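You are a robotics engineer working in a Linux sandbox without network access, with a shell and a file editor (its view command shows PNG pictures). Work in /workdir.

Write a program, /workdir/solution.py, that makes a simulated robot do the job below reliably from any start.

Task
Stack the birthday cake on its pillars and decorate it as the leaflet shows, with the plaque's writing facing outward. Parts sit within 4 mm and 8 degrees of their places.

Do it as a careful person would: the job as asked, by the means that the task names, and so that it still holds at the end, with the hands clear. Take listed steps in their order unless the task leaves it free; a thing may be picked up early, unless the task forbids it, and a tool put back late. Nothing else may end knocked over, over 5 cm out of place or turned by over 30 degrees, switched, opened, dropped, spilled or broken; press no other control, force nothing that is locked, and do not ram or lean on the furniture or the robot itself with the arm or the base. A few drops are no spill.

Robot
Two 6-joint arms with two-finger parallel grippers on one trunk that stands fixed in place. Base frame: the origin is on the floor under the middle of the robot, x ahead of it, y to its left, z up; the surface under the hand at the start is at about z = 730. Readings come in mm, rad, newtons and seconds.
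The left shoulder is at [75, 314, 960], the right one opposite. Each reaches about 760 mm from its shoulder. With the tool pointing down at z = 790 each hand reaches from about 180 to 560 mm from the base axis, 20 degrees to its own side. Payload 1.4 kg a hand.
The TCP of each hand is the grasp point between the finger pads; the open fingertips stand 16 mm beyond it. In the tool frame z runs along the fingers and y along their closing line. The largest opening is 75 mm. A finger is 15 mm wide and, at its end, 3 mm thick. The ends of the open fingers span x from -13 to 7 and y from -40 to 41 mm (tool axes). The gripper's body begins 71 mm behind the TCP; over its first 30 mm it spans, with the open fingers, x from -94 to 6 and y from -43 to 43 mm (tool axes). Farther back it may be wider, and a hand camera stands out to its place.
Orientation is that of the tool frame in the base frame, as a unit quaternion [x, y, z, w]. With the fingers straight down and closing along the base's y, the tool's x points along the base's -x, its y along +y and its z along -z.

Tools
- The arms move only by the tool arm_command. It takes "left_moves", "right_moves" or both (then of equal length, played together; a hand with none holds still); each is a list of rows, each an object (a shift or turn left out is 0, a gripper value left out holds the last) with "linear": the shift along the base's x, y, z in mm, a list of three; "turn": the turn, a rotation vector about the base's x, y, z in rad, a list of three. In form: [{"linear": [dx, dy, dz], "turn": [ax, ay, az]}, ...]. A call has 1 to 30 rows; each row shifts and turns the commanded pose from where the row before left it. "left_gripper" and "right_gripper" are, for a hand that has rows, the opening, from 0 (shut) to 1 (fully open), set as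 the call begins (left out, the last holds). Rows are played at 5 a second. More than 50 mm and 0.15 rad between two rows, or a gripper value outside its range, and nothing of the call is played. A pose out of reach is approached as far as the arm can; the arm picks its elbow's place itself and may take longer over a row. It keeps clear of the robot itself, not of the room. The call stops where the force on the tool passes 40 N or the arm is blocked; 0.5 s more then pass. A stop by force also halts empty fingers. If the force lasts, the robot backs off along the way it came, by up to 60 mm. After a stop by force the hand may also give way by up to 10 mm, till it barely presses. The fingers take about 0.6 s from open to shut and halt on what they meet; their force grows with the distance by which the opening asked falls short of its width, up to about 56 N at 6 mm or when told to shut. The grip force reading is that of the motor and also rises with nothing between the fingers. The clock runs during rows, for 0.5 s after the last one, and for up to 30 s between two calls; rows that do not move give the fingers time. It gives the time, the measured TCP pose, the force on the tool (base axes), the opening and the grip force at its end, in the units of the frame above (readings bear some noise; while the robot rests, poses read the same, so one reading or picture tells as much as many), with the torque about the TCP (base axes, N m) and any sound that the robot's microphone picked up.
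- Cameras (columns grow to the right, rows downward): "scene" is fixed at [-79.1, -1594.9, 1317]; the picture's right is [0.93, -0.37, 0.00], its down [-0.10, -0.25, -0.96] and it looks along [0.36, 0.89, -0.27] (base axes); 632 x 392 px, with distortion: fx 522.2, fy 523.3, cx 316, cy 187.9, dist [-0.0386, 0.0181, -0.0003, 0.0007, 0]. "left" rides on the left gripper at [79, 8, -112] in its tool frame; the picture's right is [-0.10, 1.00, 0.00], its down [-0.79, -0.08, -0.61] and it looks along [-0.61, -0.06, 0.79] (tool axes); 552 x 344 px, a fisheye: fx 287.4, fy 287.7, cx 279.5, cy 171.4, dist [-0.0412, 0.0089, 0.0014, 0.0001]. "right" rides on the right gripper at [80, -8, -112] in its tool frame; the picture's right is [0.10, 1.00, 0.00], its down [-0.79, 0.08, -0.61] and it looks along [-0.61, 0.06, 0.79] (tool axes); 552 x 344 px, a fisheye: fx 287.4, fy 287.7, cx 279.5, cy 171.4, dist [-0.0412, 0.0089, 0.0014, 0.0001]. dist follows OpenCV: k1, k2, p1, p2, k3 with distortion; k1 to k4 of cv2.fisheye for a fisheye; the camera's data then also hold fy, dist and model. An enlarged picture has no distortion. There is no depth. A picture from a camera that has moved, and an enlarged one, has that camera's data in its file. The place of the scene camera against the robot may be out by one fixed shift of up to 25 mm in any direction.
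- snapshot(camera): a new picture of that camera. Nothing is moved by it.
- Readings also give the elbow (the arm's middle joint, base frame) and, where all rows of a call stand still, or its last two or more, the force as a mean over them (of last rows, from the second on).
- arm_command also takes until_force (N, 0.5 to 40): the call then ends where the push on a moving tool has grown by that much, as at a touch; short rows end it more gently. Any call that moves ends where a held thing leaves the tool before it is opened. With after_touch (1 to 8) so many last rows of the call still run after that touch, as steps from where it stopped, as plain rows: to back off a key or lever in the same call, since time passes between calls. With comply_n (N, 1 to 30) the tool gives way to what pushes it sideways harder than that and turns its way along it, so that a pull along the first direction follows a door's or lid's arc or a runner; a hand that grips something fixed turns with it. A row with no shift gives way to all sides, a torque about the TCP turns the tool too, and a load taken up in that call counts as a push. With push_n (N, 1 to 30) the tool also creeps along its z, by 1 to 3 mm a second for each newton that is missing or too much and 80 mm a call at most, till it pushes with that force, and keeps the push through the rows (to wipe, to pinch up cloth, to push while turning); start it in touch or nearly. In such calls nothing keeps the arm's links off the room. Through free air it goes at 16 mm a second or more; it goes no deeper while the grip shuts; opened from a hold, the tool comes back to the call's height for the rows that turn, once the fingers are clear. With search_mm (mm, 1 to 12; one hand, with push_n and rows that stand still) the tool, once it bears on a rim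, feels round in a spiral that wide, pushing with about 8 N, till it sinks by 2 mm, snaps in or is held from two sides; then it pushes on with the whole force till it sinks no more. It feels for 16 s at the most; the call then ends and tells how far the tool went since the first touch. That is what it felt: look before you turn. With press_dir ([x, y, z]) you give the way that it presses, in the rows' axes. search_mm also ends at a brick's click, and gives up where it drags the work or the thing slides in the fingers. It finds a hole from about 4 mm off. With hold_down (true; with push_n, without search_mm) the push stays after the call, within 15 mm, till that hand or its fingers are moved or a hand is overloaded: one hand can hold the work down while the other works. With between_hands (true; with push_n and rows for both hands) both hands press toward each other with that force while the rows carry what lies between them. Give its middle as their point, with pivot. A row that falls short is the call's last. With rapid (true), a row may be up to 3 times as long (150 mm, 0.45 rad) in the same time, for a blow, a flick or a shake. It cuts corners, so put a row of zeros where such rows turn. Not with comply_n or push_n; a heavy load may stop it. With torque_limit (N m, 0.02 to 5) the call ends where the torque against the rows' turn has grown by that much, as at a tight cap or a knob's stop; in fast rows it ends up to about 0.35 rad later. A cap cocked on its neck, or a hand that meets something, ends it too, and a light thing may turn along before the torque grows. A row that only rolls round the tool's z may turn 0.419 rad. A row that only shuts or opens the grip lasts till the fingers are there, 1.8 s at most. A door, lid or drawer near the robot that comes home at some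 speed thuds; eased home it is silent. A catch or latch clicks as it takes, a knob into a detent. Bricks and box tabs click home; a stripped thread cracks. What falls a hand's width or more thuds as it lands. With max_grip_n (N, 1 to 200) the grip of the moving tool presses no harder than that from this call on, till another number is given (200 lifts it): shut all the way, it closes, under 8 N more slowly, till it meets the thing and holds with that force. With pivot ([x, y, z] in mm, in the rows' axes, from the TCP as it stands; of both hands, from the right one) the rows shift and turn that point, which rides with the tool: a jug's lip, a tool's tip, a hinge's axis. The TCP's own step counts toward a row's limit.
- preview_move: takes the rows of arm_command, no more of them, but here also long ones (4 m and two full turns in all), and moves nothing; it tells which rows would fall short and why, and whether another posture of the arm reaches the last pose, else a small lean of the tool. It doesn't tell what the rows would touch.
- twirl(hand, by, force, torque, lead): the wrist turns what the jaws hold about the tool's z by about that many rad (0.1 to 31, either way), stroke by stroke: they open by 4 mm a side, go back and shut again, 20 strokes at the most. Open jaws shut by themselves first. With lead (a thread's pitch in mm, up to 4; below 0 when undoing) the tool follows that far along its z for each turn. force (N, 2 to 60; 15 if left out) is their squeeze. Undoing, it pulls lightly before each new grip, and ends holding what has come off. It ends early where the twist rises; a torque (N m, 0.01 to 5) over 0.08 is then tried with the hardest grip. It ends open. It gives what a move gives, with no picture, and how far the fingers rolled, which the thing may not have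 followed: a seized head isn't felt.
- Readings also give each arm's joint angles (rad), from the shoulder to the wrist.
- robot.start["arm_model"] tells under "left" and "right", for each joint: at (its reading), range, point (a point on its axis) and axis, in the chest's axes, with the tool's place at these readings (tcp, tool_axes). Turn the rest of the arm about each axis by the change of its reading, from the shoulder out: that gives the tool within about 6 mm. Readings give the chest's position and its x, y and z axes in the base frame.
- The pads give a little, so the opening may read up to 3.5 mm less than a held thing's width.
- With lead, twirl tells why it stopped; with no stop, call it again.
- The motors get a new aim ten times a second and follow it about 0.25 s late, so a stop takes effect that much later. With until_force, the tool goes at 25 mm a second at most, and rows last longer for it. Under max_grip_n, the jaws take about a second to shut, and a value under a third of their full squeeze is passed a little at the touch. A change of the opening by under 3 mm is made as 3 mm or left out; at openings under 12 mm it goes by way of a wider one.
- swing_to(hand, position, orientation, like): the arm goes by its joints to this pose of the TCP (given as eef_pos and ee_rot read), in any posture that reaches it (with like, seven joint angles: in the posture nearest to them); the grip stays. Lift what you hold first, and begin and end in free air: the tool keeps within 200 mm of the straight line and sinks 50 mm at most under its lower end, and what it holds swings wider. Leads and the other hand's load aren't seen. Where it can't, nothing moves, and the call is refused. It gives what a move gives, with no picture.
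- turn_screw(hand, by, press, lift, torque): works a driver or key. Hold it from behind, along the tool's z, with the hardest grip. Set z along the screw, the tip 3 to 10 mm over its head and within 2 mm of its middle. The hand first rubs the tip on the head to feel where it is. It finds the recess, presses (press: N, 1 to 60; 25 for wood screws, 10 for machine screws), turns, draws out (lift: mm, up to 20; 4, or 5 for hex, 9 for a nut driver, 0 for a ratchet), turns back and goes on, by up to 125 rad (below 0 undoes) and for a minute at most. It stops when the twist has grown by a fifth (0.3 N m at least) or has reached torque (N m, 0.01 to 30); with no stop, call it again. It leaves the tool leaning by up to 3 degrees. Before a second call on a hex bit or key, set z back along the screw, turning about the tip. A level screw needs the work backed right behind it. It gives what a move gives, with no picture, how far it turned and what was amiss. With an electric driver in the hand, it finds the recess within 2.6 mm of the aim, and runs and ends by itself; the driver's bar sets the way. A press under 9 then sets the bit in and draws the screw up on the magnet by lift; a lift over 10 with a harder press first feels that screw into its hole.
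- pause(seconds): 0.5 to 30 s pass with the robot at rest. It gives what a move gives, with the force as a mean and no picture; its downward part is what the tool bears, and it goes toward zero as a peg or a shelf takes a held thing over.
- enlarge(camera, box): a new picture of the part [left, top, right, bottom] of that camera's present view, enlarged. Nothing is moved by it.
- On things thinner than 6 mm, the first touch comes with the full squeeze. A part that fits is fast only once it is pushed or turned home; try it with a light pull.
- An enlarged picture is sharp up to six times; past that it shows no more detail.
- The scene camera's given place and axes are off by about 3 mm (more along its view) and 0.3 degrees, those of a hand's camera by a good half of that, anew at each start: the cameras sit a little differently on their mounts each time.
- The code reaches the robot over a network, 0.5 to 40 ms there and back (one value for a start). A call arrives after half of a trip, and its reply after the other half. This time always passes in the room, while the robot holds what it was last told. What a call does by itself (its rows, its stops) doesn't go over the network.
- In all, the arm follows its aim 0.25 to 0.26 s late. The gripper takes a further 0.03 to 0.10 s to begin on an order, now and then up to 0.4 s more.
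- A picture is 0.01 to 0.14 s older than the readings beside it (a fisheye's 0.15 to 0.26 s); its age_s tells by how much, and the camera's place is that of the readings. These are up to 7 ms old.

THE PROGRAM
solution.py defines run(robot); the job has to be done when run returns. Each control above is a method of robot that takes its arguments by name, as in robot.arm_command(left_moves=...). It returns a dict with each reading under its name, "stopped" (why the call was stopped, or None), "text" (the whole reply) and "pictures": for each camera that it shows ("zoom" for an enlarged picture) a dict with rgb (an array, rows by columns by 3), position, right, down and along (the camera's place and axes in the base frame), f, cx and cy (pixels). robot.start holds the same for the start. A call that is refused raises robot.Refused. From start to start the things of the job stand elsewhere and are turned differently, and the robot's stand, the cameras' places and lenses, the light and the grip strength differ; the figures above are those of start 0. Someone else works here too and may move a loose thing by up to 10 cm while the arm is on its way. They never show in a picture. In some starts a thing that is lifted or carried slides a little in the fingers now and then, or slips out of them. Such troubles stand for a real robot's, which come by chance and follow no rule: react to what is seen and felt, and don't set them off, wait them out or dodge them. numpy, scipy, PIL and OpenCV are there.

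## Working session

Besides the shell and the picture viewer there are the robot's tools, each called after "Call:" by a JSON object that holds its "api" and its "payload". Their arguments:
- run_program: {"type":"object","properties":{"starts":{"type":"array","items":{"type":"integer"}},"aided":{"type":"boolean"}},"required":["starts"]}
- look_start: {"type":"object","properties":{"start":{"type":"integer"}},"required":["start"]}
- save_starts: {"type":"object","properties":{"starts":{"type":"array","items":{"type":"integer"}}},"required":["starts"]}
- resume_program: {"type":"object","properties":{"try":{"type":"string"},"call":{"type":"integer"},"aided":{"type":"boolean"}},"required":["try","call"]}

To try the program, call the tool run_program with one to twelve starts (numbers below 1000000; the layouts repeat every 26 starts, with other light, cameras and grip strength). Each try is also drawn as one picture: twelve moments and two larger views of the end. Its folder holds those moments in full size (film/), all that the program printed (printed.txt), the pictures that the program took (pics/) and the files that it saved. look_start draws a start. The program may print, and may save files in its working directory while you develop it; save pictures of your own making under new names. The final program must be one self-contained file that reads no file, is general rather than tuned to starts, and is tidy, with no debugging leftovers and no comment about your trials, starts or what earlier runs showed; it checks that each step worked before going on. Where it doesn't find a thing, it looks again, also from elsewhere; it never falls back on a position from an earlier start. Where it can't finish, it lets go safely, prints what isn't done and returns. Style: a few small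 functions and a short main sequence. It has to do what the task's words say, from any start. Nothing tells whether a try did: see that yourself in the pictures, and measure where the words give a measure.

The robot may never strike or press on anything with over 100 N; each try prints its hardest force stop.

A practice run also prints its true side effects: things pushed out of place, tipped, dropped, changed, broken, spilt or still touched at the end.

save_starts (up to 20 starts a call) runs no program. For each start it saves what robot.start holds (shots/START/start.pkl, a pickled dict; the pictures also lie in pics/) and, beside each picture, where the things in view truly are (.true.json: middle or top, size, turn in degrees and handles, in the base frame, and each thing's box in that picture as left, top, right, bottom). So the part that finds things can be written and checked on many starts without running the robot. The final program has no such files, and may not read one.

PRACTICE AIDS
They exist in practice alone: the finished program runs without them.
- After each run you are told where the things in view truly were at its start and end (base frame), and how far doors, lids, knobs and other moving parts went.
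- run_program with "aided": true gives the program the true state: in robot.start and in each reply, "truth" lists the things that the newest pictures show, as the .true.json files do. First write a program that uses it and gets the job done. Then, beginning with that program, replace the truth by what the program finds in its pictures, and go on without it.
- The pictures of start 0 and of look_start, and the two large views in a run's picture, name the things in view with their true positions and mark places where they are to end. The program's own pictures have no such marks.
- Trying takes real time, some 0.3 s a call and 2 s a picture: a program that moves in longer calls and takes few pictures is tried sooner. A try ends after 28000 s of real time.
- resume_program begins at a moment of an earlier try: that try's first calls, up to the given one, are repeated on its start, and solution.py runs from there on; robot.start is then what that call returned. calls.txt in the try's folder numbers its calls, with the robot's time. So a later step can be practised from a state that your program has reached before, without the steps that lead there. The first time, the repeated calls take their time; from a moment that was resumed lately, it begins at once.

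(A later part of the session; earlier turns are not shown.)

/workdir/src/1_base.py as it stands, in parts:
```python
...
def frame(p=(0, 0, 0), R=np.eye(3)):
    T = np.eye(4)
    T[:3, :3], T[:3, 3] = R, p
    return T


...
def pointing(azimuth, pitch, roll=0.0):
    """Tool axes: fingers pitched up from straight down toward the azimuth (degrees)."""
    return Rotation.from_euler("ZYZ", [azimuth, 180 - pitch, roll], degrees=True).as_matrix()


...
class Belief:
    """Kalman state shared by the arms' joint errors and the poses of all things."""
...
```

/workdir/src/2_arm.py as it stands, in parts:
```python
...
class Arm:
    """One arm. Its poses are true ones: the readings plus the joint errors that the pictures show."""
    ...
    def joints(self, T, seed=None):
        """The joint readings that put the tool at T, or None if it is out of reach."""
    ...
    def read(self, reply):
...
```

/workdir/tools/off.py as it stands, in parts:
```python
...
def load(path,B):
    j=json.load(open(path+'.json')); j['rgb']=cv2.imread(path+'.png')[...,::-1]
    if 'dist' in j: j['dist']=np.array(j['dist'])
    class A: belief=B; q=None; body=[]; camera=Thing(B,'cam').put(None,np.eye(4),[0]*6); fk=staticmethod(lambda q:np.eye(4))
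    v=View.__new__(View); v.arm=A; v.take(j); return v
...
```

```bash
cd /workdir && cat src/3_vision.py src/4_models.py /tmp/survey.py
```

```text
# ---------------------------------------------------------------- vision

# Weights on log red, green and blue that make a colour stand out, and the contrast to expect of it.
COLOURS = {"pink": ((1, -2, 1), 0.8), "yellow": ((0, 1, -1), 0.7), "blue": ((-1, 0, 1), 0.8),
           "white": ((-1, 0, 1), 0.2), "dark": ((-0.5, -0.4, -0.1), 0.4), "light": ((0.5, 0.4, 0.1), 0.25)}


class View:
    """A picture from a hand camera, whole or enlarged round a point; valid while that arm rests."""

    def __init__(self, arm, point=None, half=None):
        self.arm = arm
        arm.belief.loosen(arm.drift, [0.0008] * 6)
        if point is None:
            self.take(arm.robot.snapshot(camera=arm.side)["pictures"][arm.side])
        else:
            self.take(arm.robot.start["pictures"][arm.side], arm.zero)
            size = np.clip(half * self.f[0] / norm(point - self.pose()[:3, 3]), 35, 150)
            centre = np.clip(self.project(point), size, np.array(self.log.shape[1::-1]) - size)
            corners = [int(v) for v in (*(centre - size), *(centre + size))]
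            self.take(arm.robot.enlarge(camera=arm.side, box=corners)["pictures"]["zoom"])

    def take(self, picture, q=None):
        self.log = np.log(cv2.GaussianBlur(picture["rgb"].astype(np.float32), (0, 0), 0.8) + 8)
        self.f = np.array([picture["f"], picture.get("fy", picture["f"])])
        self.c, self.dist = np.array([picture["cx"], picture["cy"]]), picture.get("dist")
        axes = Rotation.from_matrix(np.array([picture[k] for k in ("right", "down", "along")]).T).as_matrix()
        self.on_tool = inv(self.arm.fk(self.arm.q if q is None else q)) @ frame(picture["position"], axes)

    def pose(self):
        return self.arm.camera.pose() @ self.on_tool

    def project(self, X, pose=None):
        X = apply(inv(self.pose() if pose is None else pose), X)
        if self.dist is None:
            return X[..., :2] / np.maximum(X[..., 2:], 1) * self.f + self.c
        r = norm(X[..., :2], axis=-1, keepdims=True) + 1e-9
        angle = np.arctan2(r, X[..., 2:])
        return X[..., :2] / r * angle * np.polyval([*self.dist[::-1], 1], angle ** 2) * self.f + self.c

    def channel(self, colour):
        weights, contrast = COLOURS[colour]
        return self.log @ np.float32(weights) / contrast

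    def inside(self, uv):
        framed = np.all((uv > 3) & (uv < np.array(self.log.shape[1::-1]) - 4), -1)
        return framed if self.dist is None else framed & (norm(uv - self.c, axis=-1) < 285)

    def spots(self, colour, radius):
        """How much each pixel looks like the middle of a spot of that colour and size."""
        image = cv2.GaussianBlur(self.channel(colour), (0, 0), 0.35 * radius)
        ring = [cv2.warpAffine(image, np.c_[np.eye(2), polar(1.8 * radius + 1, angle)[:2]], image.shape[::-1],
                               borderMode=cv2.BORDER_REPLICATE) for angle in range(0, 360, 30)]
        return image - np.sort(ring, axis=0)[-3]


def hidden(eye, X, things, owners=None, margin=1.0):
    """Which of the points X do the things hide from the eye? No point is hidden by its owner."""
    result = np.zeros(len(X), bool)
    rays = (X - eye) / norm(X - eye, axis=1)[:, None]
    for thing in things:
        back = inv(thing.pose())
        for solid in (s for s in thing.solids if s.planes is not None):
            near = norm(np.cross(rays, apply(thing.pose(), solid.centre) - eye), axis=1) < solid.radius + margin
            if owners is not None:
                near &= owners != id(solid) + id(thing)
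            if near.any():
                result[near] |= solid.hides(apply(back, eye), apply(back, X[near]), margin)
    return result


def outlines(view, things):
    """Points on the visible outlines of the things: (thing, solid, local points, normals in the picture)."""
    found, pose = [], view.pose()
    for thing in things:
        T = thing.pose()
        for solid in (s for s in thing.solids if s.colour):
            uv = view.project(apply(T, solid.points), pose)
            if not view.inside(uv).any() or apply(inv(pose) @ T, solid.points)[:, 2].min() < 10:
                continue
            hull = cv2.convexHull(np.float32(uv), returnPoints=False).ravel()
            sides = np.roll(uv[hull], -1, 0) - uv[hull]
            ends = np.r_[0, np.cumsum(norm(sides, axis=1) + 1e-9)]
            along = np.linspace(0, ends[-1], int(np.clip(ends[-1] / 5, 10, 70)), endpoint=False)
            k = np.searchsorted(ends, along, "right") - 1
            share = ((along - ends[k]) / np.diff(ends)[k])[:, None]
            points = (1 - share) * solid.points[hull[k]] + share * solid.points[np.roll(hull, -1)[k]]
            normals = sides[k] @ [[0, -1], [1, 0]] / np.diff(ends)[k, None]
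            found.append((thing, solid, points, normals))
    if not found:
        return []
    X = np.concatenate([apply(thing.pose(), points) for thing, _, points, _ in found])
    owners = np.concatenate([[id(solid) + id(thing)] * len(points) for thing, solid, points, _ in found])
    seen = view.inside(view.project(X)) & ~hidden(pose[:3, 3], X, things, owners)
    seen = np.split(seen, np.cumsum([len(item[2]) for item in found]))
    return [(t, s, p[keep], n[keep]) for (t, s, p, n), keep in zip(found, seen) if keep.sum() > 2]


def sensitivity(view, thing, X, normals):
    """How the states move the points' pixels along the normals; also their pixels and pixels per mm."""
    pose = view.pose()
    uv, *moved = view.project(X + np.r_[np.zeros((1, 3)), np.eye(3)][:, None] * 0.01, pose)
    g = ((moved - uv) * normals).sum(-1).T / 0.01
    return np.c_[g, np.cross(X, g)] @ (thing.twists() - view.arm.camera.twists()), uv, norm(g, axis=1)


def find_edges(image, uv, normals, reach, span):
    """Along each normal, the offset at which the image falls most, and by how much it falls."""
    steps = np.linspace(-1, 1, 31)
    offsets = steps * reach[:, None]
    before, after = (ndimage.map_coordinates(
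        image, (uv[:, None] + (offsets + side * span[:, None])[..., None] * normals[:, None]).transpose(2, 0, 1)[::-1],
        order=1, mode="nearest") for side in (-1, 1))
    fall, rows = before - after, np.arange(len(uv))
    peaks = (fall[:, 1:-1] >= fall[:, :-2]) & (fall[:, 1:-1] >= fall[:, 2:])
    k = (np.clip(fall[:, 1:-1], 0, 0.8) * peaks * (1 - 0.7 * steps[1:-1] ** 2)).argmax(1) + 1
    a, b, c = fall[rows, k - 1], fall[rows, k], fall[rows, k + 1]
    fine = np.clip(0.5 * (a - c) / np.minimum(a - 2 * b + c, -1e-6), -0.5, 0.5)
    return offsets[rows, k] + fine * reach / 15, b * peaks[rows, k - 1]


def track(view, things, prior, widest=7.0):
    """Fit the belief to the outlines in a picture. Returns the share of each thing's outline that fits."""
    belief = view.arm.belief
    P, images = belief.P, {colour: view.channel(colour) for colour in COLOURS}
    for number, narrowing in enumerate([1, 0.7, 0.45, 0.3, 0.15, 0, 0]):
        if number % 2 == 0:
            samples = outlines(view, things)
        rows, fits = [], {}
        for thing, solid, points, normals in samples:
            H, uv, scale = sensitivity(view, thing, apply(thing.pose(), points), normals)
            sigma = np.hypot(solid.sigma * scale, 0.3)
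            doubt = np.minimum(3 * np.sqrt(np.abs((H @ P * H).sum(1))), widest * scale)
            reach = narrowing * doubt + 3 * sigma + 1
            offset, fall = find_edges(images[solid.colour], uv, normals, reach, np.maximum(1.2, reach / 12))
            trust = np.clip(4 * fall - 0.5, 0, 1) / (1 + (2.5 * offset / reach) ** 2) ** (1 + (narrowing < 0.4))
            rows.append((H, offset, trust / sigma ** 2 * min(1, 8 / len(uv))))
            fits.setdefault(thing, []).extend((fall > 0.2) & (np.abs(offset) < 2 * sigma + 0.3))
        if rows:
            belief.update(prior, *(np.concatenate(column) for column in zip(*rows)))
    return {thing: np.mean(fit) for thing, fit in fits.items() if len(fit) > 12}


def marks(view, group):
    """The group's landmarks: (thing, its point, map of likely middles, pixels per mm)."""
    found, maps = [], {}
    for thing in group:
        for solid in (s for s in thing.solids if s.mark):
            scale = view.f[0] / norm(apply(thing.pose(), solid.centre) - view.pose()[:3, 3])
            key = solid.colour, round(1.25 ** round(np.log(np.clip(solid.mark * scale, 2, 50)) / np.log(1.25)))
            if key not in maps:
                maps[key] = view.spots(*key)
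            found.append((thing, solid.centre, maps[key], scale))
    return found


def search(view, landmarks, middle, span, swing):
    """Try the landmarks at all shifts and turns about the middle; yields the likeliest motions."""
    grid = np.arange(-span, span + 1, 4.0)
    shifts, turns = box(grid, grid, [0]), [rot(UP * angle) for angle in np.arange(-swing, swing + 0.01, 0.06)]
    score = 0
    for thing, point, spots, scale in landmarks:
        spots = ndimage.maximum_filter(np.clip(spots, 0, 0.5), int(7 * scale) | 1)
        spots = cv2.GaussianBlur(spots, (0, 0), 2 * scale)
        X = middle + np.array([R @ (apply(thing.pose(), point) - middle) for R in turns])
        uv = view.project(X[:, None] + shifts)
        score += view.inside(uv) * ndimage.map_coordinates(spots, uv.transpose(2, 0, 1)[::-1], order=1)
    for _ in range(3):
        turn, shift = np.unravel_index(score.argmax(), score.shape)
        yield frame(middle + shifts[shift], turns[turn]) @ frame(-middle)
        score[max(turn - 3, 0):turn + 4, norm(shifts - shifts[shift], axis=1) < 15] = 0


def align(view, landmarks, prior, motion):
    """Fit the belief coarsely to the landmarks, looking for them first where the motion takes them."""
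    for reach in (10, 10, 8, 5, 4):
        rows = []
        for thing, point, spots, scale in landmarks:
            X = apply(thing.pose(), point)
            H, uv, _ = sensitivity(view, thing, np.array([X, X]), np.eye(2))
            X = apply(motion, X)
            guess = view.project(X)
            if view.inside(guess) and not hidden(view.pose()[:3, 3], X[None], view.arm.body)[0]:
                v, u = np.indices(spots.shape)
                best = np.where(np.hypot(u - guess[0], v - guess[1]) < reach * scale + 1, spots, -1).argmax()
                spot = np.array([u.flat[best], v.flat[best]])
                if spots.flat[best] > 0.12 and norm(spot - guess) < reach * scale:
                    rows.append((H, spot - uv[0], np.full(2, 1 / (0.5 + scale ** 2 + 0.1 * norm(spot - guess) ** 2))))
        if rows:
            view.arm.belief.update(prior, *(np.concatenate(column) for column in zip(*rows)))
        motion = np.eye(4)


# ---------------------------------------------------------------- the things

ROSE_SEATS = [polar(94, angle) for angle in (20, -20, 60, -60, 100, -100, 140, -140)]
PILLAR_SEATS = [polar(50, angle) for angle in (0, 120, -120)]
PLAQUE_SEAT = polar(92, 180)


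def hole(centre, radius):
    return Solid(lathe([(0, radius)], centre), "dark", 0.25, mark=radius)


def large_tier():
    return [Solid(lathe([(0, 111), (-7, 118), (-78, 118)])), Solid(lathe([(-78, 140), (-90, 140)])),
            Solid(box([-3.5, 3.5], [-20.75, 20.75], [0]) + PLAQUE_SEAT, "dark", 0.25),
            *(hole(seat, 4.7) for seat in ROSE_SEATS), *(hole(seat, 6.5) for seat in PILLAR_SEATS)]


def pin(length, radius):
    return Solid(lathe([(-length, 0.4 * radius), (0.8 * radius - length, radius), (0, radius)]), "white", 0.25)


def pillar():
    profiles = [(0, 12.5), (4, 12.5), (5, 11.5)], [(5, 10.5), (47, 10.5)], [(47, 12.5), (61.5, 12.5), (63, 11)]
    return [pin(42, 5), *(Solid(lathe(profile), "white") for profile in profiles), hole((0, 0, 63), 7.5)]


def plaque():
    corners = [np.r_[x, (polar(6, angle)[:2] + [20, 11]) * [sy, sz] + [0, 17]]
               for x in (-2.5, 2.5) for sy in (-1, 1) for sz in (-1, 1) for angle in range(0, 91, 30)]
    return [Solid(box([-2.5, 2.5], [-19.5, 19.5], [-12, 0]), "dark"), Solid(corners, "dark", mark=12)]


def rose(colour):
    head = lathe([(0, 8), (3, 12.5), (9, 15.5), (16, 15.5), (21, 9)])
    return [pin(23, 3), Solid(head, colour, 0.9, mark=14), Solid(lathe([(21.5, 3.2)]), "light", 0.2)]


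def crown():
    return [pin(23, 3), Solid(lathe([(0, 14), (22, 14)]), "yellow", mark=14), Solid(lathe([(22, 14), (32, 15.5)]))]


def candle():
    return [pin(19, 2.3), Solid(lathe([(0, 7.5), (9, 7.5)]), "blue", mark=6),
            Solid(lathe([(9, 4), (50, 4), (55, 0.8)]), "blue"), Solid(lathe([(55, 0.6), (60, 0.6)]))]
import pickle
exec_dev=None
def viewpoint(point, azimuth, pitch, distance, lean=22):
    R = pointing(azimuth, pitch)
    return frame(point - R @ (distance * np.array([-np.sin(np.radians(lean)), 0, np.cos(np.radians(lean))]) + [79, 0, -112]), R)
def run(robot):
    np.set_printoptions(precision=1,suppress=True,linewidth=200)
    B=Belief(); A={s:Arm(robot,s,B) for s in ('left','right')}; L,R=A['left'],A['right']
    cake=Thing(B,'cake',large_tier()).put(None,frame([610,-10,820]),[60,60,0.3,0,0,0.15])
    shots=[]
    def keep(v,tag):
        shots.append(dict(tag=tag,log=v.log.astype(np.float16),f=v.f,c=v.c,dist=v.dist,pose=v.pose(),tools={s:a.pose() for s,a in A.items()},widths={s:a.width for s,a in A.items()},side=v.arm.side,cake=cake.pose()))
        pickle.dump(shots,open('shots.pkl','wb'))
    def see(a,v,lost=False,tag='cake'):
        things=[cake]+a.body; prior=B.x.copy(),B.P.copy()
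        if lost:
            lm=marks(v,[cake])
            for M in search(v,lm,cake.pose()[:3,3],120,0.3):
                B.x,B.P=prior[0].copy(),prior[1].copy(); align(v,lm,prior,M); f=track(v,things,prior)
                if f.get(cake,0)>0.5: break
        else: f=track(v,things,prior)
        print(a.side,round(f.get(cake,-1),2),cake.pose()[:3,3],B.x[a.offset]*1000,B.x[a.drift]*1000); keep(v,tag)
    park=lambda a:a.move(frame([270,430*(1 if a is L else -1),990],pointing(30*(1 if a is L else -1),5)))
    park(L); park(R)
    for a in (L,R):
        for k,(daz,pitch,d,lean) in enumerate([(0,30,340,22),(25,30,280,22),(-25,25,260,22),(0,15,260,35)]):
            c=cake.pose()[:3,3]
            try: a.move(viewpoint(c,a.azimuth(c)+daz,pitch,d,lean))
            except Trouble as e: print(e); continue
            see(a,View(a),k<2)
        park(a)
    blk=np.array([387,-373,780.]); st=np.array([551,-301,844.]); tray=np.array([490,257,762.])
    Rb=rot(UP*np.radians(-10)); pil=blk+Rb@[-28,-30,0]; plq=blk+Rb@[-28,30,0]
    R.move(viewpoint(blk,-10,10,260)); keep(View(R),'blk'); keep(View(R,blk+UP*20,80),'blkz')
    for t in robot.snapshot(camera='right').get('truth',[]):
        if 'pillar' in t['name'] or 'plaque' in t['name']: print(t)
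    R.move(viewpoint(st,0,20,250)); keep(View(R),'st'); keep(View(R,st,100),'stz')
    R.move(raised(R.pose(),20))
    def inspect(a,o,P,tag,half):
        keep(View(a,P,half),tag+'_own')
    # pillar
    for name,P,h,w in (('pil',pil,45,45),('plq',plq,26,72)):
        G=frame(P+UP*h,pointing(-10,20)); R.grip(w); R.move(raised(G,70)); R.move(raised(G,30)); R.settle(raised(G,30)); keep(View(R,P+UP*25,45),name+'_pre')
        R.move(G,step=10); R.settle(G); keep(View(R,P+UP*25,45),name+'_at'); R.grip(0,15); R.grip(0,15); print(name,'width',R.width); G=R.pose()
        keep(View(R,P+UP*25,45),name+'_held')
        R.move(raised(G,60),step=6); print(name,'err',difference(R.pose(),raised(G,60))[:3],R.width); keep(View(R,P+UP*60,45),name+'_up')
        S=frame([400,-130,900],pointing(20,20)); R.move(raised(G,110),S)
        keep(View(R,S[:3,3]-UP*25,45),name+'_own')
        for az in (-70,-35):
            L.move(viewpoint(S[:3,3]-UP*20,az,50,270,36)); keep(View(L,S[:3,3]-UP*20,70),name+'_side')
        keep(View(L),name+'_sideraw'); keep(View(L,S[:3,3]+UP*50-[30,10,0],130),name+'_grip')
        park(L)
        R.move(raised(G,110),raised(G,50)); R.settle(raised(G,45),point=(0,0,60)); 
        for z in (35,25,15,5): R.nudge(raised(G,z),(0,0,60)); print(z,difference(R.pose(),raised(G,z))[:3])
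        R.grip(w); R.move(raised(G,90),step=10); keep(View(R,P+UP*25,45),name+'_after')
    print('play',R.play*1000,R.sag*1000)
    park(R)
    L.move(viewpoint(tray,0,10,250)); keep(View(L),'tray'); keep(View(L,tray,110),'trayz')
    L.move(viewpoint(tray+UP*20,0,45,230,32)); keep(View(L,tray+[-40,-15,10],50),'traylow'); keep(View(L,tray+[45,15,25],50),'traylow2')
```

```bash
cd /workdir && ls runs runs/*/ | head -120 && cat tools/dev.py tools/off.py tools/shape.py tools/mont.py tools/last.sh
```

```text
runs:
002_start1
004_start3
005_start2
006_start8
007_start7
008_start2
009_start4
010_start4
011_start4
011_start9
012_start4
013_start4

runs/002_start1/:
pics

runs/004_start3/:
calls.txt
film
film.png
pics
printed.txt
solution.py

runs/005_start2/:
calls.txt
film
film.png
pics
printed.txt
solution.py

runs/006_start8/:
calls.txt
film
film.png
pics
printed.txt
solution.py

runs/007_start7/:
calls.txt
film
film.png
pics
printed.txt
solution.py

runs/008_start2/:
calls.txt
film
film.png
log.pkl
pics
printed.txt
solution.py

runs/009_start4/:
calls.txt
film
film.png
pics
printed.txt
solution.py

runs/010_start4/:
calls.txt
film
film.png
log.pkl
pics
printed.txt
solution.py

runs/011_start4/:
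calls.txt
film
film.png
log.pkl
pics
printed.txt
solution.py

runs/011_start9/:
calls.txt
film
film.png
log.pkl
pics
printed.txt
solution.py

runs/012_start4/:
calls.txt
film
film.png
log.pkl
pics
printed.txt
solution.py

runs/013_start4/:
calls.txt
film
film.png
pics
printed.txt
shots.pkl
solution.py
def overlay(view, things, rgb=None, scale=1):
    im = np.clip(np.exp(view.log) - 8, 0, 255) if rgb is None else rgb
    im = np.ascontiguousarray(np.clip(im[..., ::-1] * 1.35, 0, 255).astype(np.uint8))
    if scale != 1: im = cv2.resize(im, None, fx=scale, fy=scale, interpolation=cv2.INTER_CUBIC)
    px = lambda uv: np.int32(np.round(((uv + 0.5) * scale - 0.5) * 16))
    back = inv(view.pose())
    for t in things:
        for s in t.solids:
            X = apply(t.pose(), s.points)
            if s.colour is None and apply(back, X)[:, 2].min() > 10:
                uv = view.project(X); h = cv2.convexHull(np.float32(uv), returnPoints=False).ravel(); h = np.r_[h, h[0]]
                P = np.concatenate([X[a] + np.linspace(0, 1, 5)[:, None] * (X[b] - X[a]) for a, b in zip(h, h[1:])])
                cv2.polylines(im, [px(view.project(P))], True, (255, 160, 0), 1, cv2.LINE_AA, 4)
    for t, s, p, n in outlines(view, things):
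        for uv in view.project(apply(t.pose(), p)): cv2.circle(im, tuple(px(uv)), 12, (0, 255, 0), -1, cv2.LINE_AA, 4)
    return im
import pickle,time,sys,glob,json
exec(''.join(open(f).read() for f in sorted(glob.glob('src/[1-4]_*.py'))+['tools/dev.py']))
sys.path.insert(0,'tools'); from mont import mont
np.set_printoptions(precision=2,suppress=True,linewidth=200)
def load(path,B):
    j=json.load(open(path+'.json')); j['rgb']=cv2.imread(path+'.png')[...,::-1]
    if 'dist' in j: j['dist']=np.array(j['dist'])
    class A: belief=B; q=None; body=[]; camera=Thing(B,'cam').put(None,np.eye(4),[0]*6); fk=staticmethod(lambda q:np.eye(4))
    v=View.__new__(View); v.arm=A; v.take(j); return v
def guess(v,uv0,z0,uv1,z1):
    """upright thing whose axis points z0,z1 are at those pixels"""
    from scipy.optimize import least_squares
    f=lambda p:np.r_[v.project(p+UP*z0)-uv0,v.project(p+UP*z1)-uv1]
    return least_squares(f,apply(v.pose(),[0,0,150])).x
from scipy.optimize import least_squares
def sdist(uv,pts):
    h=uv[cv2.convexHull(np.float32(uv),returnPoints=False).ravel()]; e=np.roll(h,-1,0)-h; L=norm(e,axis=1); k=L>1e-3; n=(e@[[0,-1],[1,0]])[k]/L[k,None]
    return ((pts[:,None]-h[k])*n).sum(-1).max(1)
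def shapefit(make,p0,sig,cases,reaches=(2.5,1.5,1,0.7,0.5),show=None):
    """make(p)->list of (points,colour,sigma); cases: dict(view,T,sigma(6),occ=[things])"""
    p=np.array(p0,float); X=[np.zeros(6) for c in cases]; sig=np.array(sig,float)
    pose=lambda c,x:c['T']@frame(x[:3],rot(x[3:]))
    for reach in reaches:
        sol=[Solid(*a) for a in make(p)]; obs=[]
        for c,x in zip(cases,X):
            v=c['view']; t=Thing(Belief(),'t',sol); t.base=pose(c,x); o=[]; c['thing']=t
            for th,s,pts,n in outlines(v,[t]+c.get('occ',[])):
                if th is not t or sol.index(s) in c.get('skip',()): continue
                W=apply(t.pose(),pts); uv=v.project(W); sc=v.f[0]/norm(W-v.pose()[:3,3],axis=1); r=(reach+s.sigma)*sc+1
                off,fall=find_edges(v.channel(s.colour),uv,n,r,np.maximum(1.2,r/12)); k=fall>0.25
                if k.sum()>2: o.append((sol.index(s),(uv+off[:,None]*n)[k],np.hypot(sc[k]*s.sigma*0.6,0.3)))
            obs.append(o)
        def res_case(i,P,x):
            c=cases[i]; T=pose(c,x); cp=c['view'].pose()
            return np.concatenate([sdist(c['view'].project(apply(T,P[j][0]),cp),e)/s for j,e,s in obs[i]]+[3*x/np.array(c['sigma'])])
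        for it in range(3):
            P=make(p); Ps=[make(p+np.eye(len(p))[k]*0.02) for k in range(len(p))]; n=len(p); N=n+6*len(cases); A=np.zeros((N,N)); b=np.zeros(N)
            for i,x in enumerate(X):
                r=res_case(i,P,x); J=np.zeros((len(r),N)); d=np.r_[[.02]*3,[2e-4]*3]
                for k in range(n): J[:,k]=(res_case(i,Ps[k],x)-r)/0.02
                for k in range(6): J[:,n+6*i+k]=(res_case(i,P,x+np.eye(6)[k]*d[k])-r)/d[k]
                w=1/(1+(r/(1+2*reach))**2); w[-6:]=1; A+=J.T*w@J; b-=J.T@(w*r)
            A[:n,:n]+=np.diag(9/sig**2); b[:n]-=9*(p-p0)/sig**2; dx=np.linalg.solve(A,b); p+=dx[:n]; X=[x+dx[n+6*i:n+6*i+6] for i,x in enumerate(X)]
    sol=[Solid(*a) for a in make(p)]
    for c,x in zip(cases,X): c['thing'].solids=sol; c['thing'].base=pose(c,x); c['x']=x
    print('fit',p.round(2),'\n sd',(3*np.sqrt(np.diag(inv(A))[:len(p)])).round(2))
    return p
def quicklathe(profile,centre=(0,0,0),n=24):
    a=np.linspace(0,2*np.pi,n,endpoint=False); return np.concatenate([np.c_[r*np.cos(a),r*np.sin(a),z+0*a]+centre for z,r in profile])
import sys, cv2, numpy as np
def mont(files, cols, out, scale=1.0, labels=None):
    ims=[cv2.imread(f) if isinstance(f,str) else f for f in files]
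    ims=[cv2.resize(i,None,fx=scale,fy=scale,interpolation=cv2.INTER_CUBIC if scale>1 else cv2.INTER_AREA) if scale!=1 else i.copy() for i in ims]
    h=max(i.shape[0] for i in ims); w=max(i.shape[1] for i in ims)
    rows=(len(ims)+cols-1)//cols
    M=np.zeros((rows*h,cols*w,3),np.uint8)
    for k,i in enumerate(ims):
        if labels: cv2.putText(i,str(labels[k]),(5,18),cv2.FONT_HERSHEY_SIMPLEX,0.6,(0,255,255),2)
        M[k//cols*h:k//cols*h+i.shape[0],k%cols*w:k%cols*w+i.shape[1]]=i
    cv2.imwrite(out,M)
if __name__=='__main__':
    mont(sys.argv[4:],int(sys.argv[2]),sys.argv[1],float(sys.argv[3]),[f.split('/')[-1][:-4] for f in sys.argv[4:]])
#!/bin/bash
echo /workdir/runs/$(ls /workdir/runs | tail -${1:-1} | head -1)
```

View /workdir/start0/pics/000_scene.png

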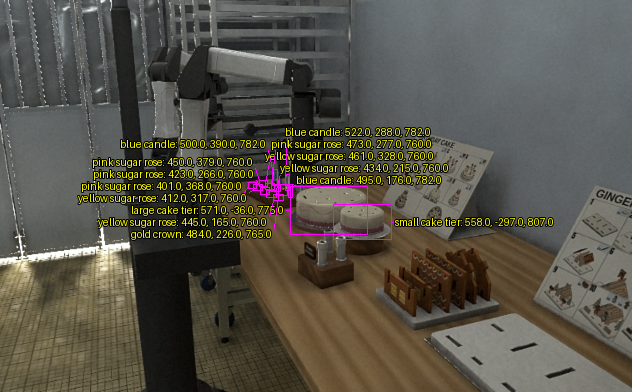

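```bash
cd /workdir && ls runs/004_start3/pics | grep png | tr '\n' ' '; echo; ls runs/013_start4/pics | grep png | tr '\n' ' '; echo; ls runs/007_start7/pics | grep png | tr '\n' ' '; echo; ls view; python3 tools/mont.py view/m1.png 3 0.8 $(ls runs/013_start4/pics/*.png | sed -n '3,14p')
```

```text
000_left.png 000_right.png 000_scene.png 001_zoom.png 002_zoom.png 003_zoom.png 004_zoom.png 005_zoom.png 006_zoom.png 007_zoom.png 008_zoom.png 009_zoom.png 010_zoom.png 
000_left.png 000_right.png 000_scene.png 007_left.png 010_left.png 014_right.png 018_right.png 019_zoom.png 020_right.png 022_right.png 024_zoom.png 034_zoom.png 041_zoom.png 045_zoom.png 047_zoom.png 050_zoom.png 053_zoom.png 055_zoom.png 056_left.png 057_zoom.png 074_zoom.png 084_zoom.png 091_zoom.png 095_zoom.png 097_zoom.png 100_zoom.png 102_zoom.png 105_zoom.png 106_left.png 107_zoom.png 122_zoom.png 126_left.png 127_zoom.png 129_zoom.png 130_zoom.png 
000_left.png 000_right.png 000_scene.png 001_right.png 004_zoom.png 005_scene.png 008_left.png 011_zoom.png 014_zoom.png 016_zoom.png 017_zoom.png 022_scene.png 025_left.png 028_zoom.png 031_zoom.png 033_zoom.png 034_zoom.png 039_scene.png 042_left.png 046_zoom.png 048_zoom.png 051_zoom.png 052_zoom.png 
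lag.png
m1.png
m2.png
obs.pkl
r4.png
r7.png
rights.png
t.png
```

View /workdir/view/m1.png

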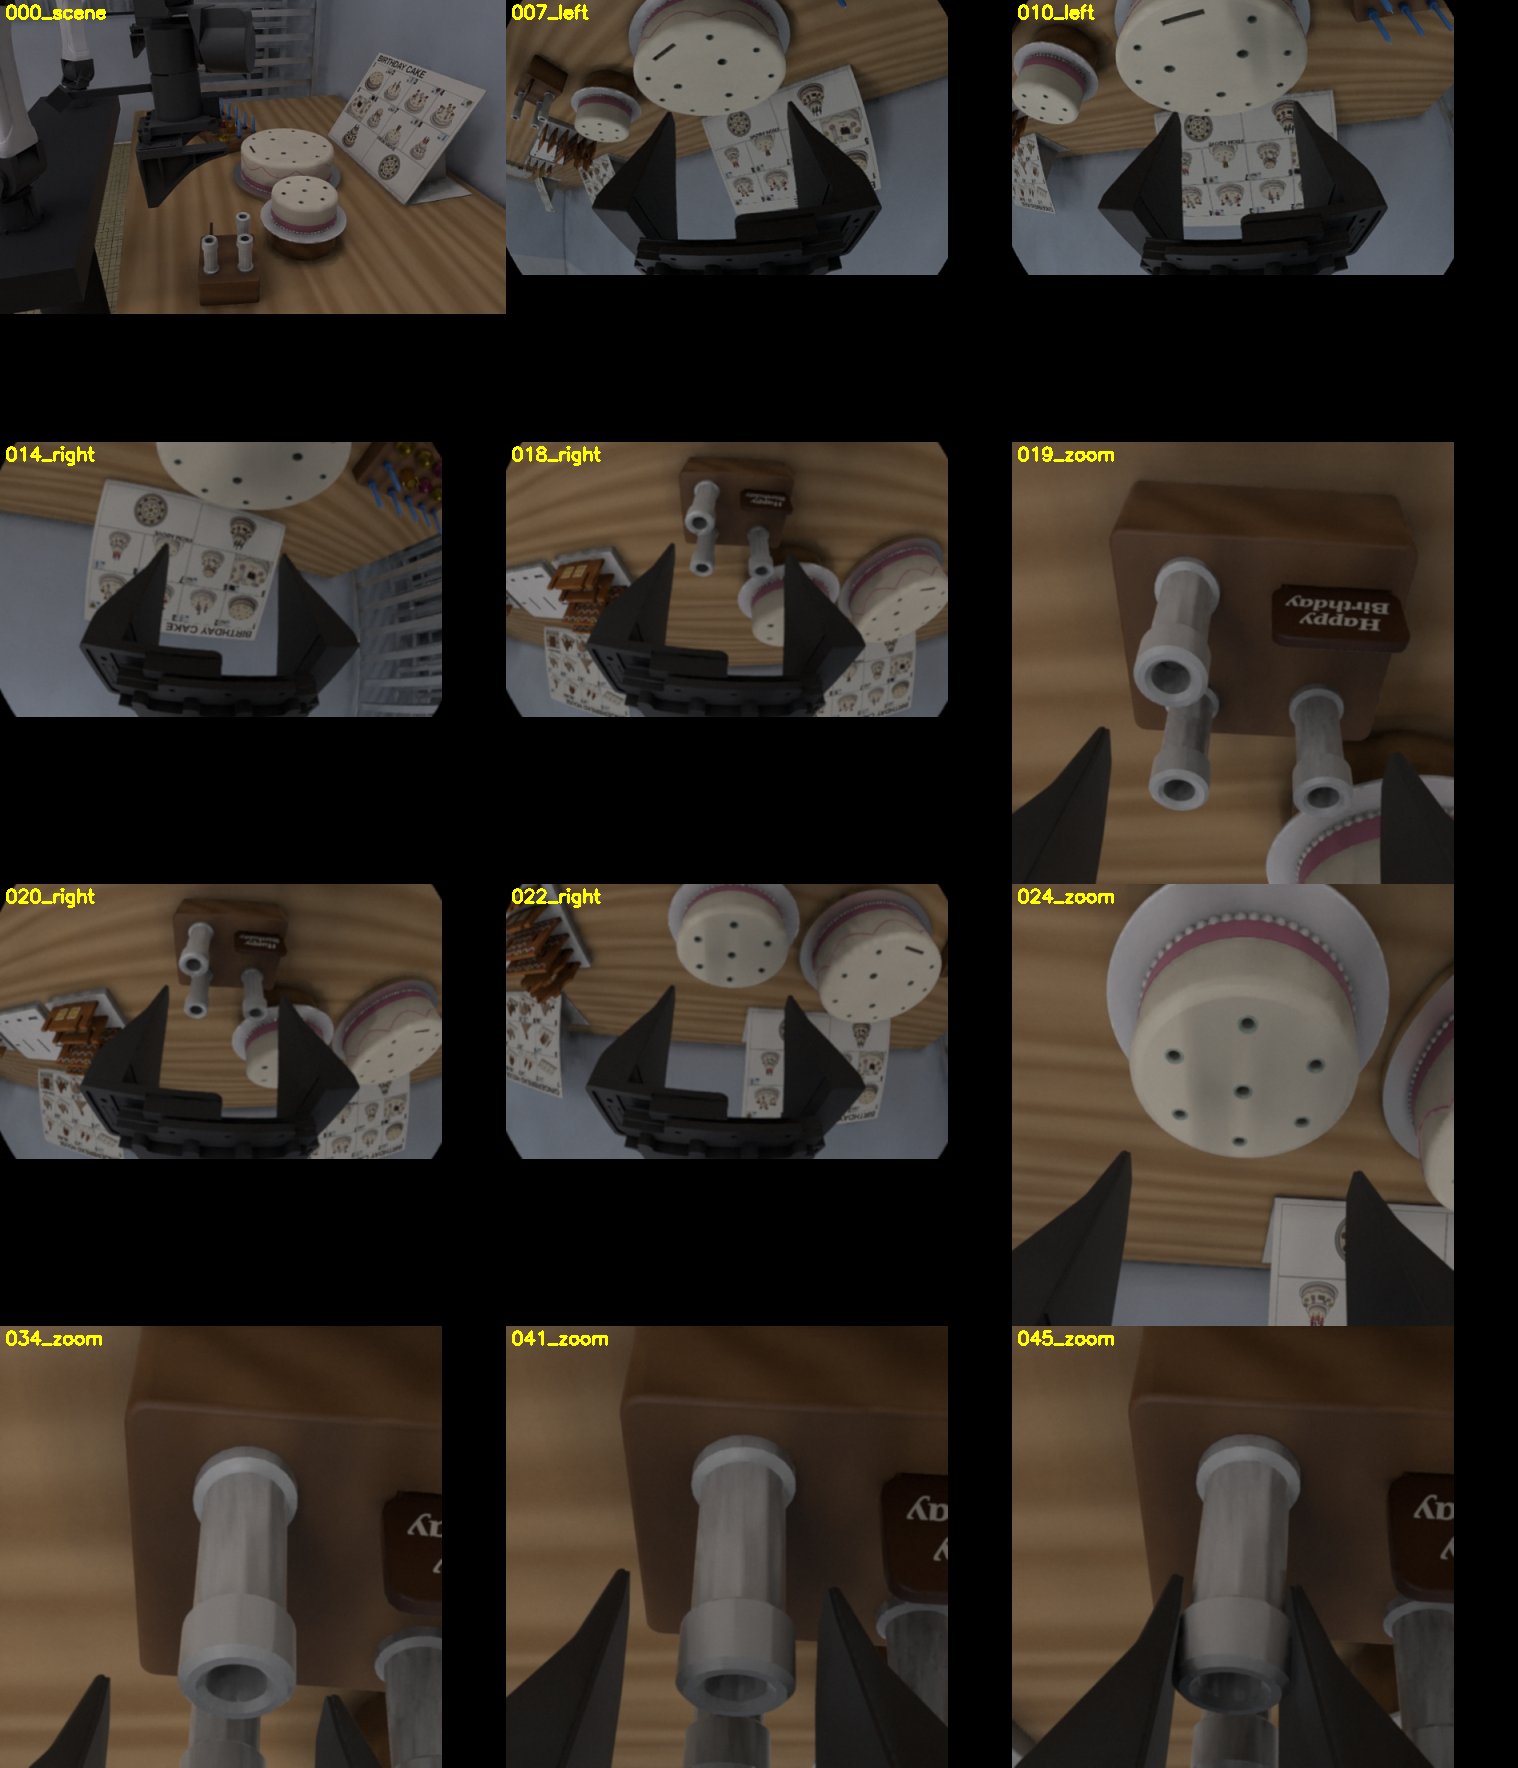

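```bash
cd /workdir && python3 tools/mont.py view/m1.png 4 0.7 runs/013_start4/pics/{050,053,057,097,100,107,127,129,130}_zoom.png runs/007_start7/pics/{016,033,051}_zoom.png; python3 tools/mont.py view/m2.png 5 0.55 runs/004_start3/pics/0{01,02,03,04,05,06,07,08,09,10}_zoom.png
```

```text
(no output)
```

View /workdir/view/m1.png

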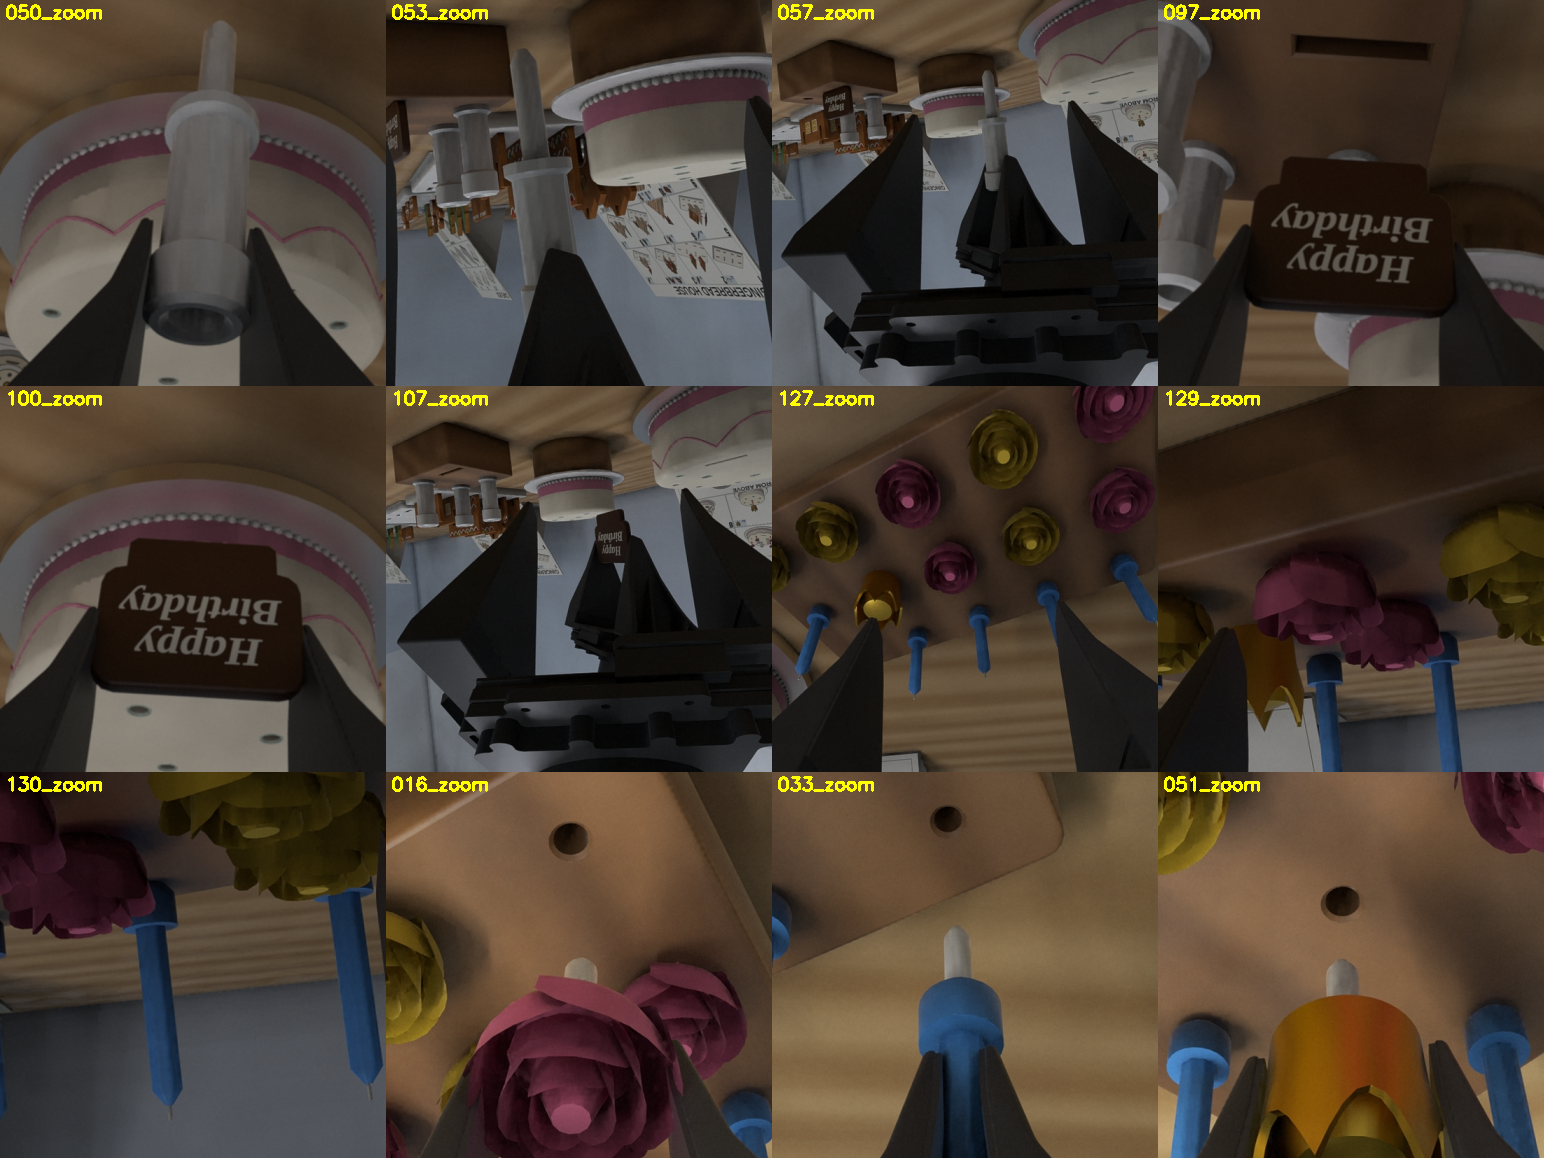

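View /workdir/view/m2.png

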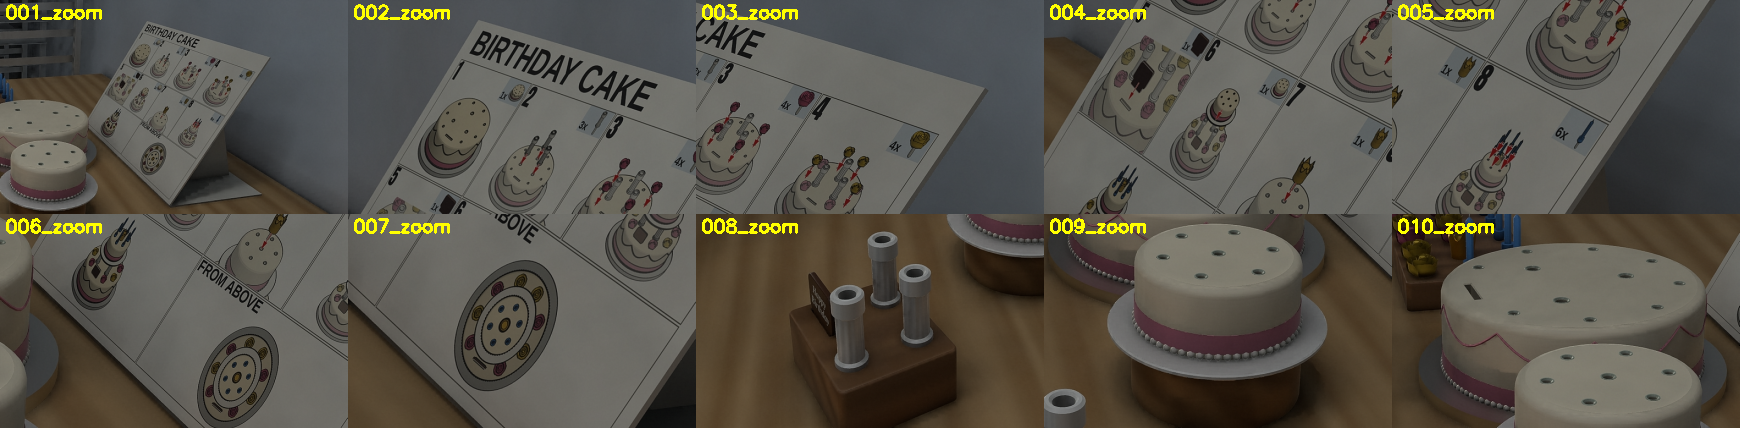

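```bash
cd /workdir && cat > /tmp/t1.py <<'EOF'
exec(open('tools/off.py').read())
st=pickle.load(open('shots/0/start.pkl','rb'))
class Rb:
    start=st
    def swing_to(s,**k): return st
B=Belief(); R=Arm(Rb(),'right',B)
print(R.points,R.axes,R.range,R.zero,R.rest)
# level tool: for which (distance, relative azimuth) is it reachable
for z in (788,900):
  for roll in (90,-90):
    print('z',z,'roll',roll)
    for daz in (-90,-60,-30,0,30,60,90):
        ok=[]
        for d in range(150,760,10):
            q0=R.zero.copy(); q0[0]=0
            q=R.joints(frame([60+d,-300,z],pointing(daz,45,roll*.5)),q0)
            q=R.joints(frame([60+d,-300,z],pointing(daz,90,roll)),q if q is not None else q0)
            if q is not None: ok.append(d)
        print('  daz',daz,(min(ok),max(ok),len(ok)) if ok else None)
for s in range(26):
    tr={}
    for f in glob.glob(f'shots/{s}/pics/*.true.json'):
        j=json.load(open(f))
        for t in (j if isinstance(j,list) else j.get('things',[])): tr.setdefault(t['name'],t)
    g=lambda n:(np.round(tr[n].get('middle',tr[n].get('top'))[:2]).astype(int).tolist(),round(tr[n].get('turn',0))) if n in tr else None
    print(s,g('large cake tier'),g('small cake tier'),g('pillar holder'),g('decoration holder'))
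EOF
python3 /tmp/t1.py
```

```text
[[  59.9 -299.8  919. ]
 [  78.1 -308.   959.9]
 [ 105.5 -320.4 1222.2]
 [ 334.6 -424.  1242.1]
 [ 369.6 -439.8 1167.5]
 [ 333.  -423.6 1132.8]] [[ 0.    0.    1.  ]
 [ 0.41  0.91  0.  ]
 [ 0.41  0.91  0.  ]
 [ 0.41  0.91  0.  ]
 [-0.91  0.41  0.01]
 [-0.02 -0.   -1.  ]] [[-2.58  3.02]
 [-1.54  2.06]
 [ 0.03  3.05]
 [-1.54  1.54]
 [ 0.03  3.11]
 [-2.06  2.06]] [-0.42  0.11  1.62  1.42  1.58 -0.41] [[  -1.      0.01   -0.02  286.9 ]
 [   0.01    1.     -0.   -423.3 ]
 [   0.02   -0.     -1.   1002.5 ]
 [   0.      0.      0.      1.  ]]
z 788 roll 90
  daz -90 (150, 200, 6)
  daz -60 (540, 680, 15)
  daz -30 (600, 740, 15)
  daz 0 (150, 740, 17)
  daz 30 (150, 680, 18)
  daz 60 (150, 590, 22)
  daz 90 None
z 788 roll -90
  daz -90 None
  daz -60 (150, 590, 22)
  daz -30 (150, 680, 18)
  daz 0 (600, 740, 15)
  daz 30 (600, 740, 15)
  daz 60 (540, 680, 15)
  daz 90 None
z 900 roll 90
  daz -90 None
  daz -60 (480, 710, 24)
  daz -30 (540, 750, 22)
  daz 0 (150, 750, 23)
  daz 30 (150, 710, 27)
  daz 60 (410, 620, 22)
  daz 90 None
z 900 roll -90
  daz -90 None
  daz -60 (410, 620, 22)
  daz -30 (150, 710, 27)
  daz 0 (150, 750, 23)
  daz 30 (540, 750, 22)
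  daz 60 (480, 710, 24)
  daz 90 NoneTraceback (most recent call last):
  File "/tmp/t1.py", line 26, in <module>
    print(s,g('large cake tier'),g('small cake tier'),g('pillar holder'),g('decoration holder'))
            ~^^^^^^^^^^^^^^^^^^^
  File "/tmp/t1.py", line 25, in <lambda>
    g=lambda n:(np.round(tr[n].get('middle',tr[n].get('top'))[:2]).astype(int).tolist(),round(tr[n].get('turn',0))) if n in tr else None
                         ~~~~~~~~~~~~~~~~~~~~~~~~~~~~~~~~~~~~^^^^
TypeError: 'NoneType' object is not subscriptable
```

```bash
cd /workdir && cat tools/tab.py; ls shots/0 shots/0/pics; head -c 900 shots/0/pics/000_scene.true.json; echo; cat > /tmp/t2.py <<'EOF'
import json,glob,numpy as np
for s in range(26):
    tr={}
    for f in glob.glob(f'shots/{s}/pics/*.true.json'):
        j=json.load(open(f))
        for t in (j if isinstance(j,list) else j.get('things',[])): tr.setdefault(t['name'],t)
    print(s,'; '.join(f"{n[:9]} {np.round((t.get('middle') or t.get('top'))[:2]).astype(int).tolist()} {t.get('turn')}" for n,t in tr.items() if 'rose' not in n and 'candle' not in n and 'crown' not in n))
EOF
python3 /tmp/t2.py
```

```text
import json,pickle,numpy as np
for s in range(26):
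    th={}
    for c in ('scene','right','left'):
        for t in json.load(open(f'shots/{s}/pics/000_{c}.true.json'))['things']:
            th[(t['name'],tuple(t['centre']))]=t
    d=pickle.load(open(f'shots/{s}/start.pkl','rb'))
    out=f"{s:2d} "
    names={}
    for (n,c),t in th.items(): names.setdefault(n,[]).append(t)
    for n in names:
        if 'rose' in n or 'candle' in n: out+=f" {n[:4]}x{len(names[n])}"
    for n in names:
        if not('rose' in n or 'candle' in n):
            for t in names[n]: out+=f" | {n[:6]} {[int(v) for v in t['centre']]} {t['yaw']:.0f}"
    print(out, 'L',np.round(d['left_eef_pos']),'R',np.round(d['right_eef_pos']), 'cam',np.round(d['pictures']['scene']['position']),round(d['pictures']['scene']['f']))
shots/0:
pics
start.pkl

shots/0/pics:
000_left.json
000_left.png
000_left.true.json
000_right.json
000_right.png
000_right.true.json
000_scene.json
000_scene.png
000_scene.true.json
{"time_s": 0.0, "things": [{"name": "large cake tier", "centre": [571.0, -36.0, 775.0], "size": [280.0, 280.0, 90.0], "yaw": -96.0, "tilt": 0, "foot_top_z": [730.0, 820.0], "box": [290, 186, 367, 234]}, {"name": "small cake tier", "centre": [558.0, -297.0, 807.0], "size": [168.0, 168.0, 74.0], "yaw": -95.0, "tilt": 0, "foot_top_z": [770.0, 844.0], "box": [333, 204, 391, 239]}, {"name": "pink sugar rose", "centre": [401.0, 368.0, 760.0], "size": [32.0, 32.0, 44.0], "yaw": -78.0, "tilt": 0, "foot_top_z": [738.0, 783.0], "box": [248, 182, 256, 188]}, {"name": "yellow sugar rose", "centre": [412.0, 317.0, 760.0], "size": [32.0, 32.0, 44.0], "yaw": -78.0, "tilt": 0, "foot_top_z": [738.0, 783.0], "box": [253, 184, 262, 190]}, {"name": "pink sugar rose", "centre": [423.0, 266.0, 760.0], "size": [32.0, 32.0, 44.0], "yaw": -78.0, "tilt": 0, "foot_top_z": [738.0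, 783.0], "box": [260, 187, 269, 194Traceback (most recent call last):
  File "/tmp/t2.py", line 7, in <module>
    print(s,'; '.join(f"{n[:9]} {np.round((t.get('middle') or t.get('top'))[:2]).astype(int).tolist()} {t.get('turn')}" for n,t in tr.items() if 'rose' not in n and 'candle' not in n and 'crown' not in n))
            ~~~~~~~~~^^^^^^^^^^^^^^^^^^^^^^^^^^^^^^^^^^^^^^^^^^^^^^^^^^^^^^^^^^^^^^^^^^^^^^^^^^^^^^^^^^^^^^^^^^^^^^^^^^^^^^^^^^^^^^^^^^^^^^^^^^^^^^^^^^^^^^^^^^^^^^^^^^^^^^^^^^^^^^^^^^^^^^^^^^^^^^^^^^^^^^^
  File "/tmp/t2.py", line 7, in <genexpr>
    print(s,'; '.join(f"{n[:9]} {np.round((t.get('middle') or t.get('top'))[:2]).astype(int).tolist()} {t.get('turn')}" for n,t in tr.items() if 'rose' not in n and 'candle' not in n and 'crown' not in n))
                                          ~~~~~~~~~~~~~~~~~~~~~~~~~~~~~~~~~^^^^
TypeError: 'NoneType' object is not subscriptable
```

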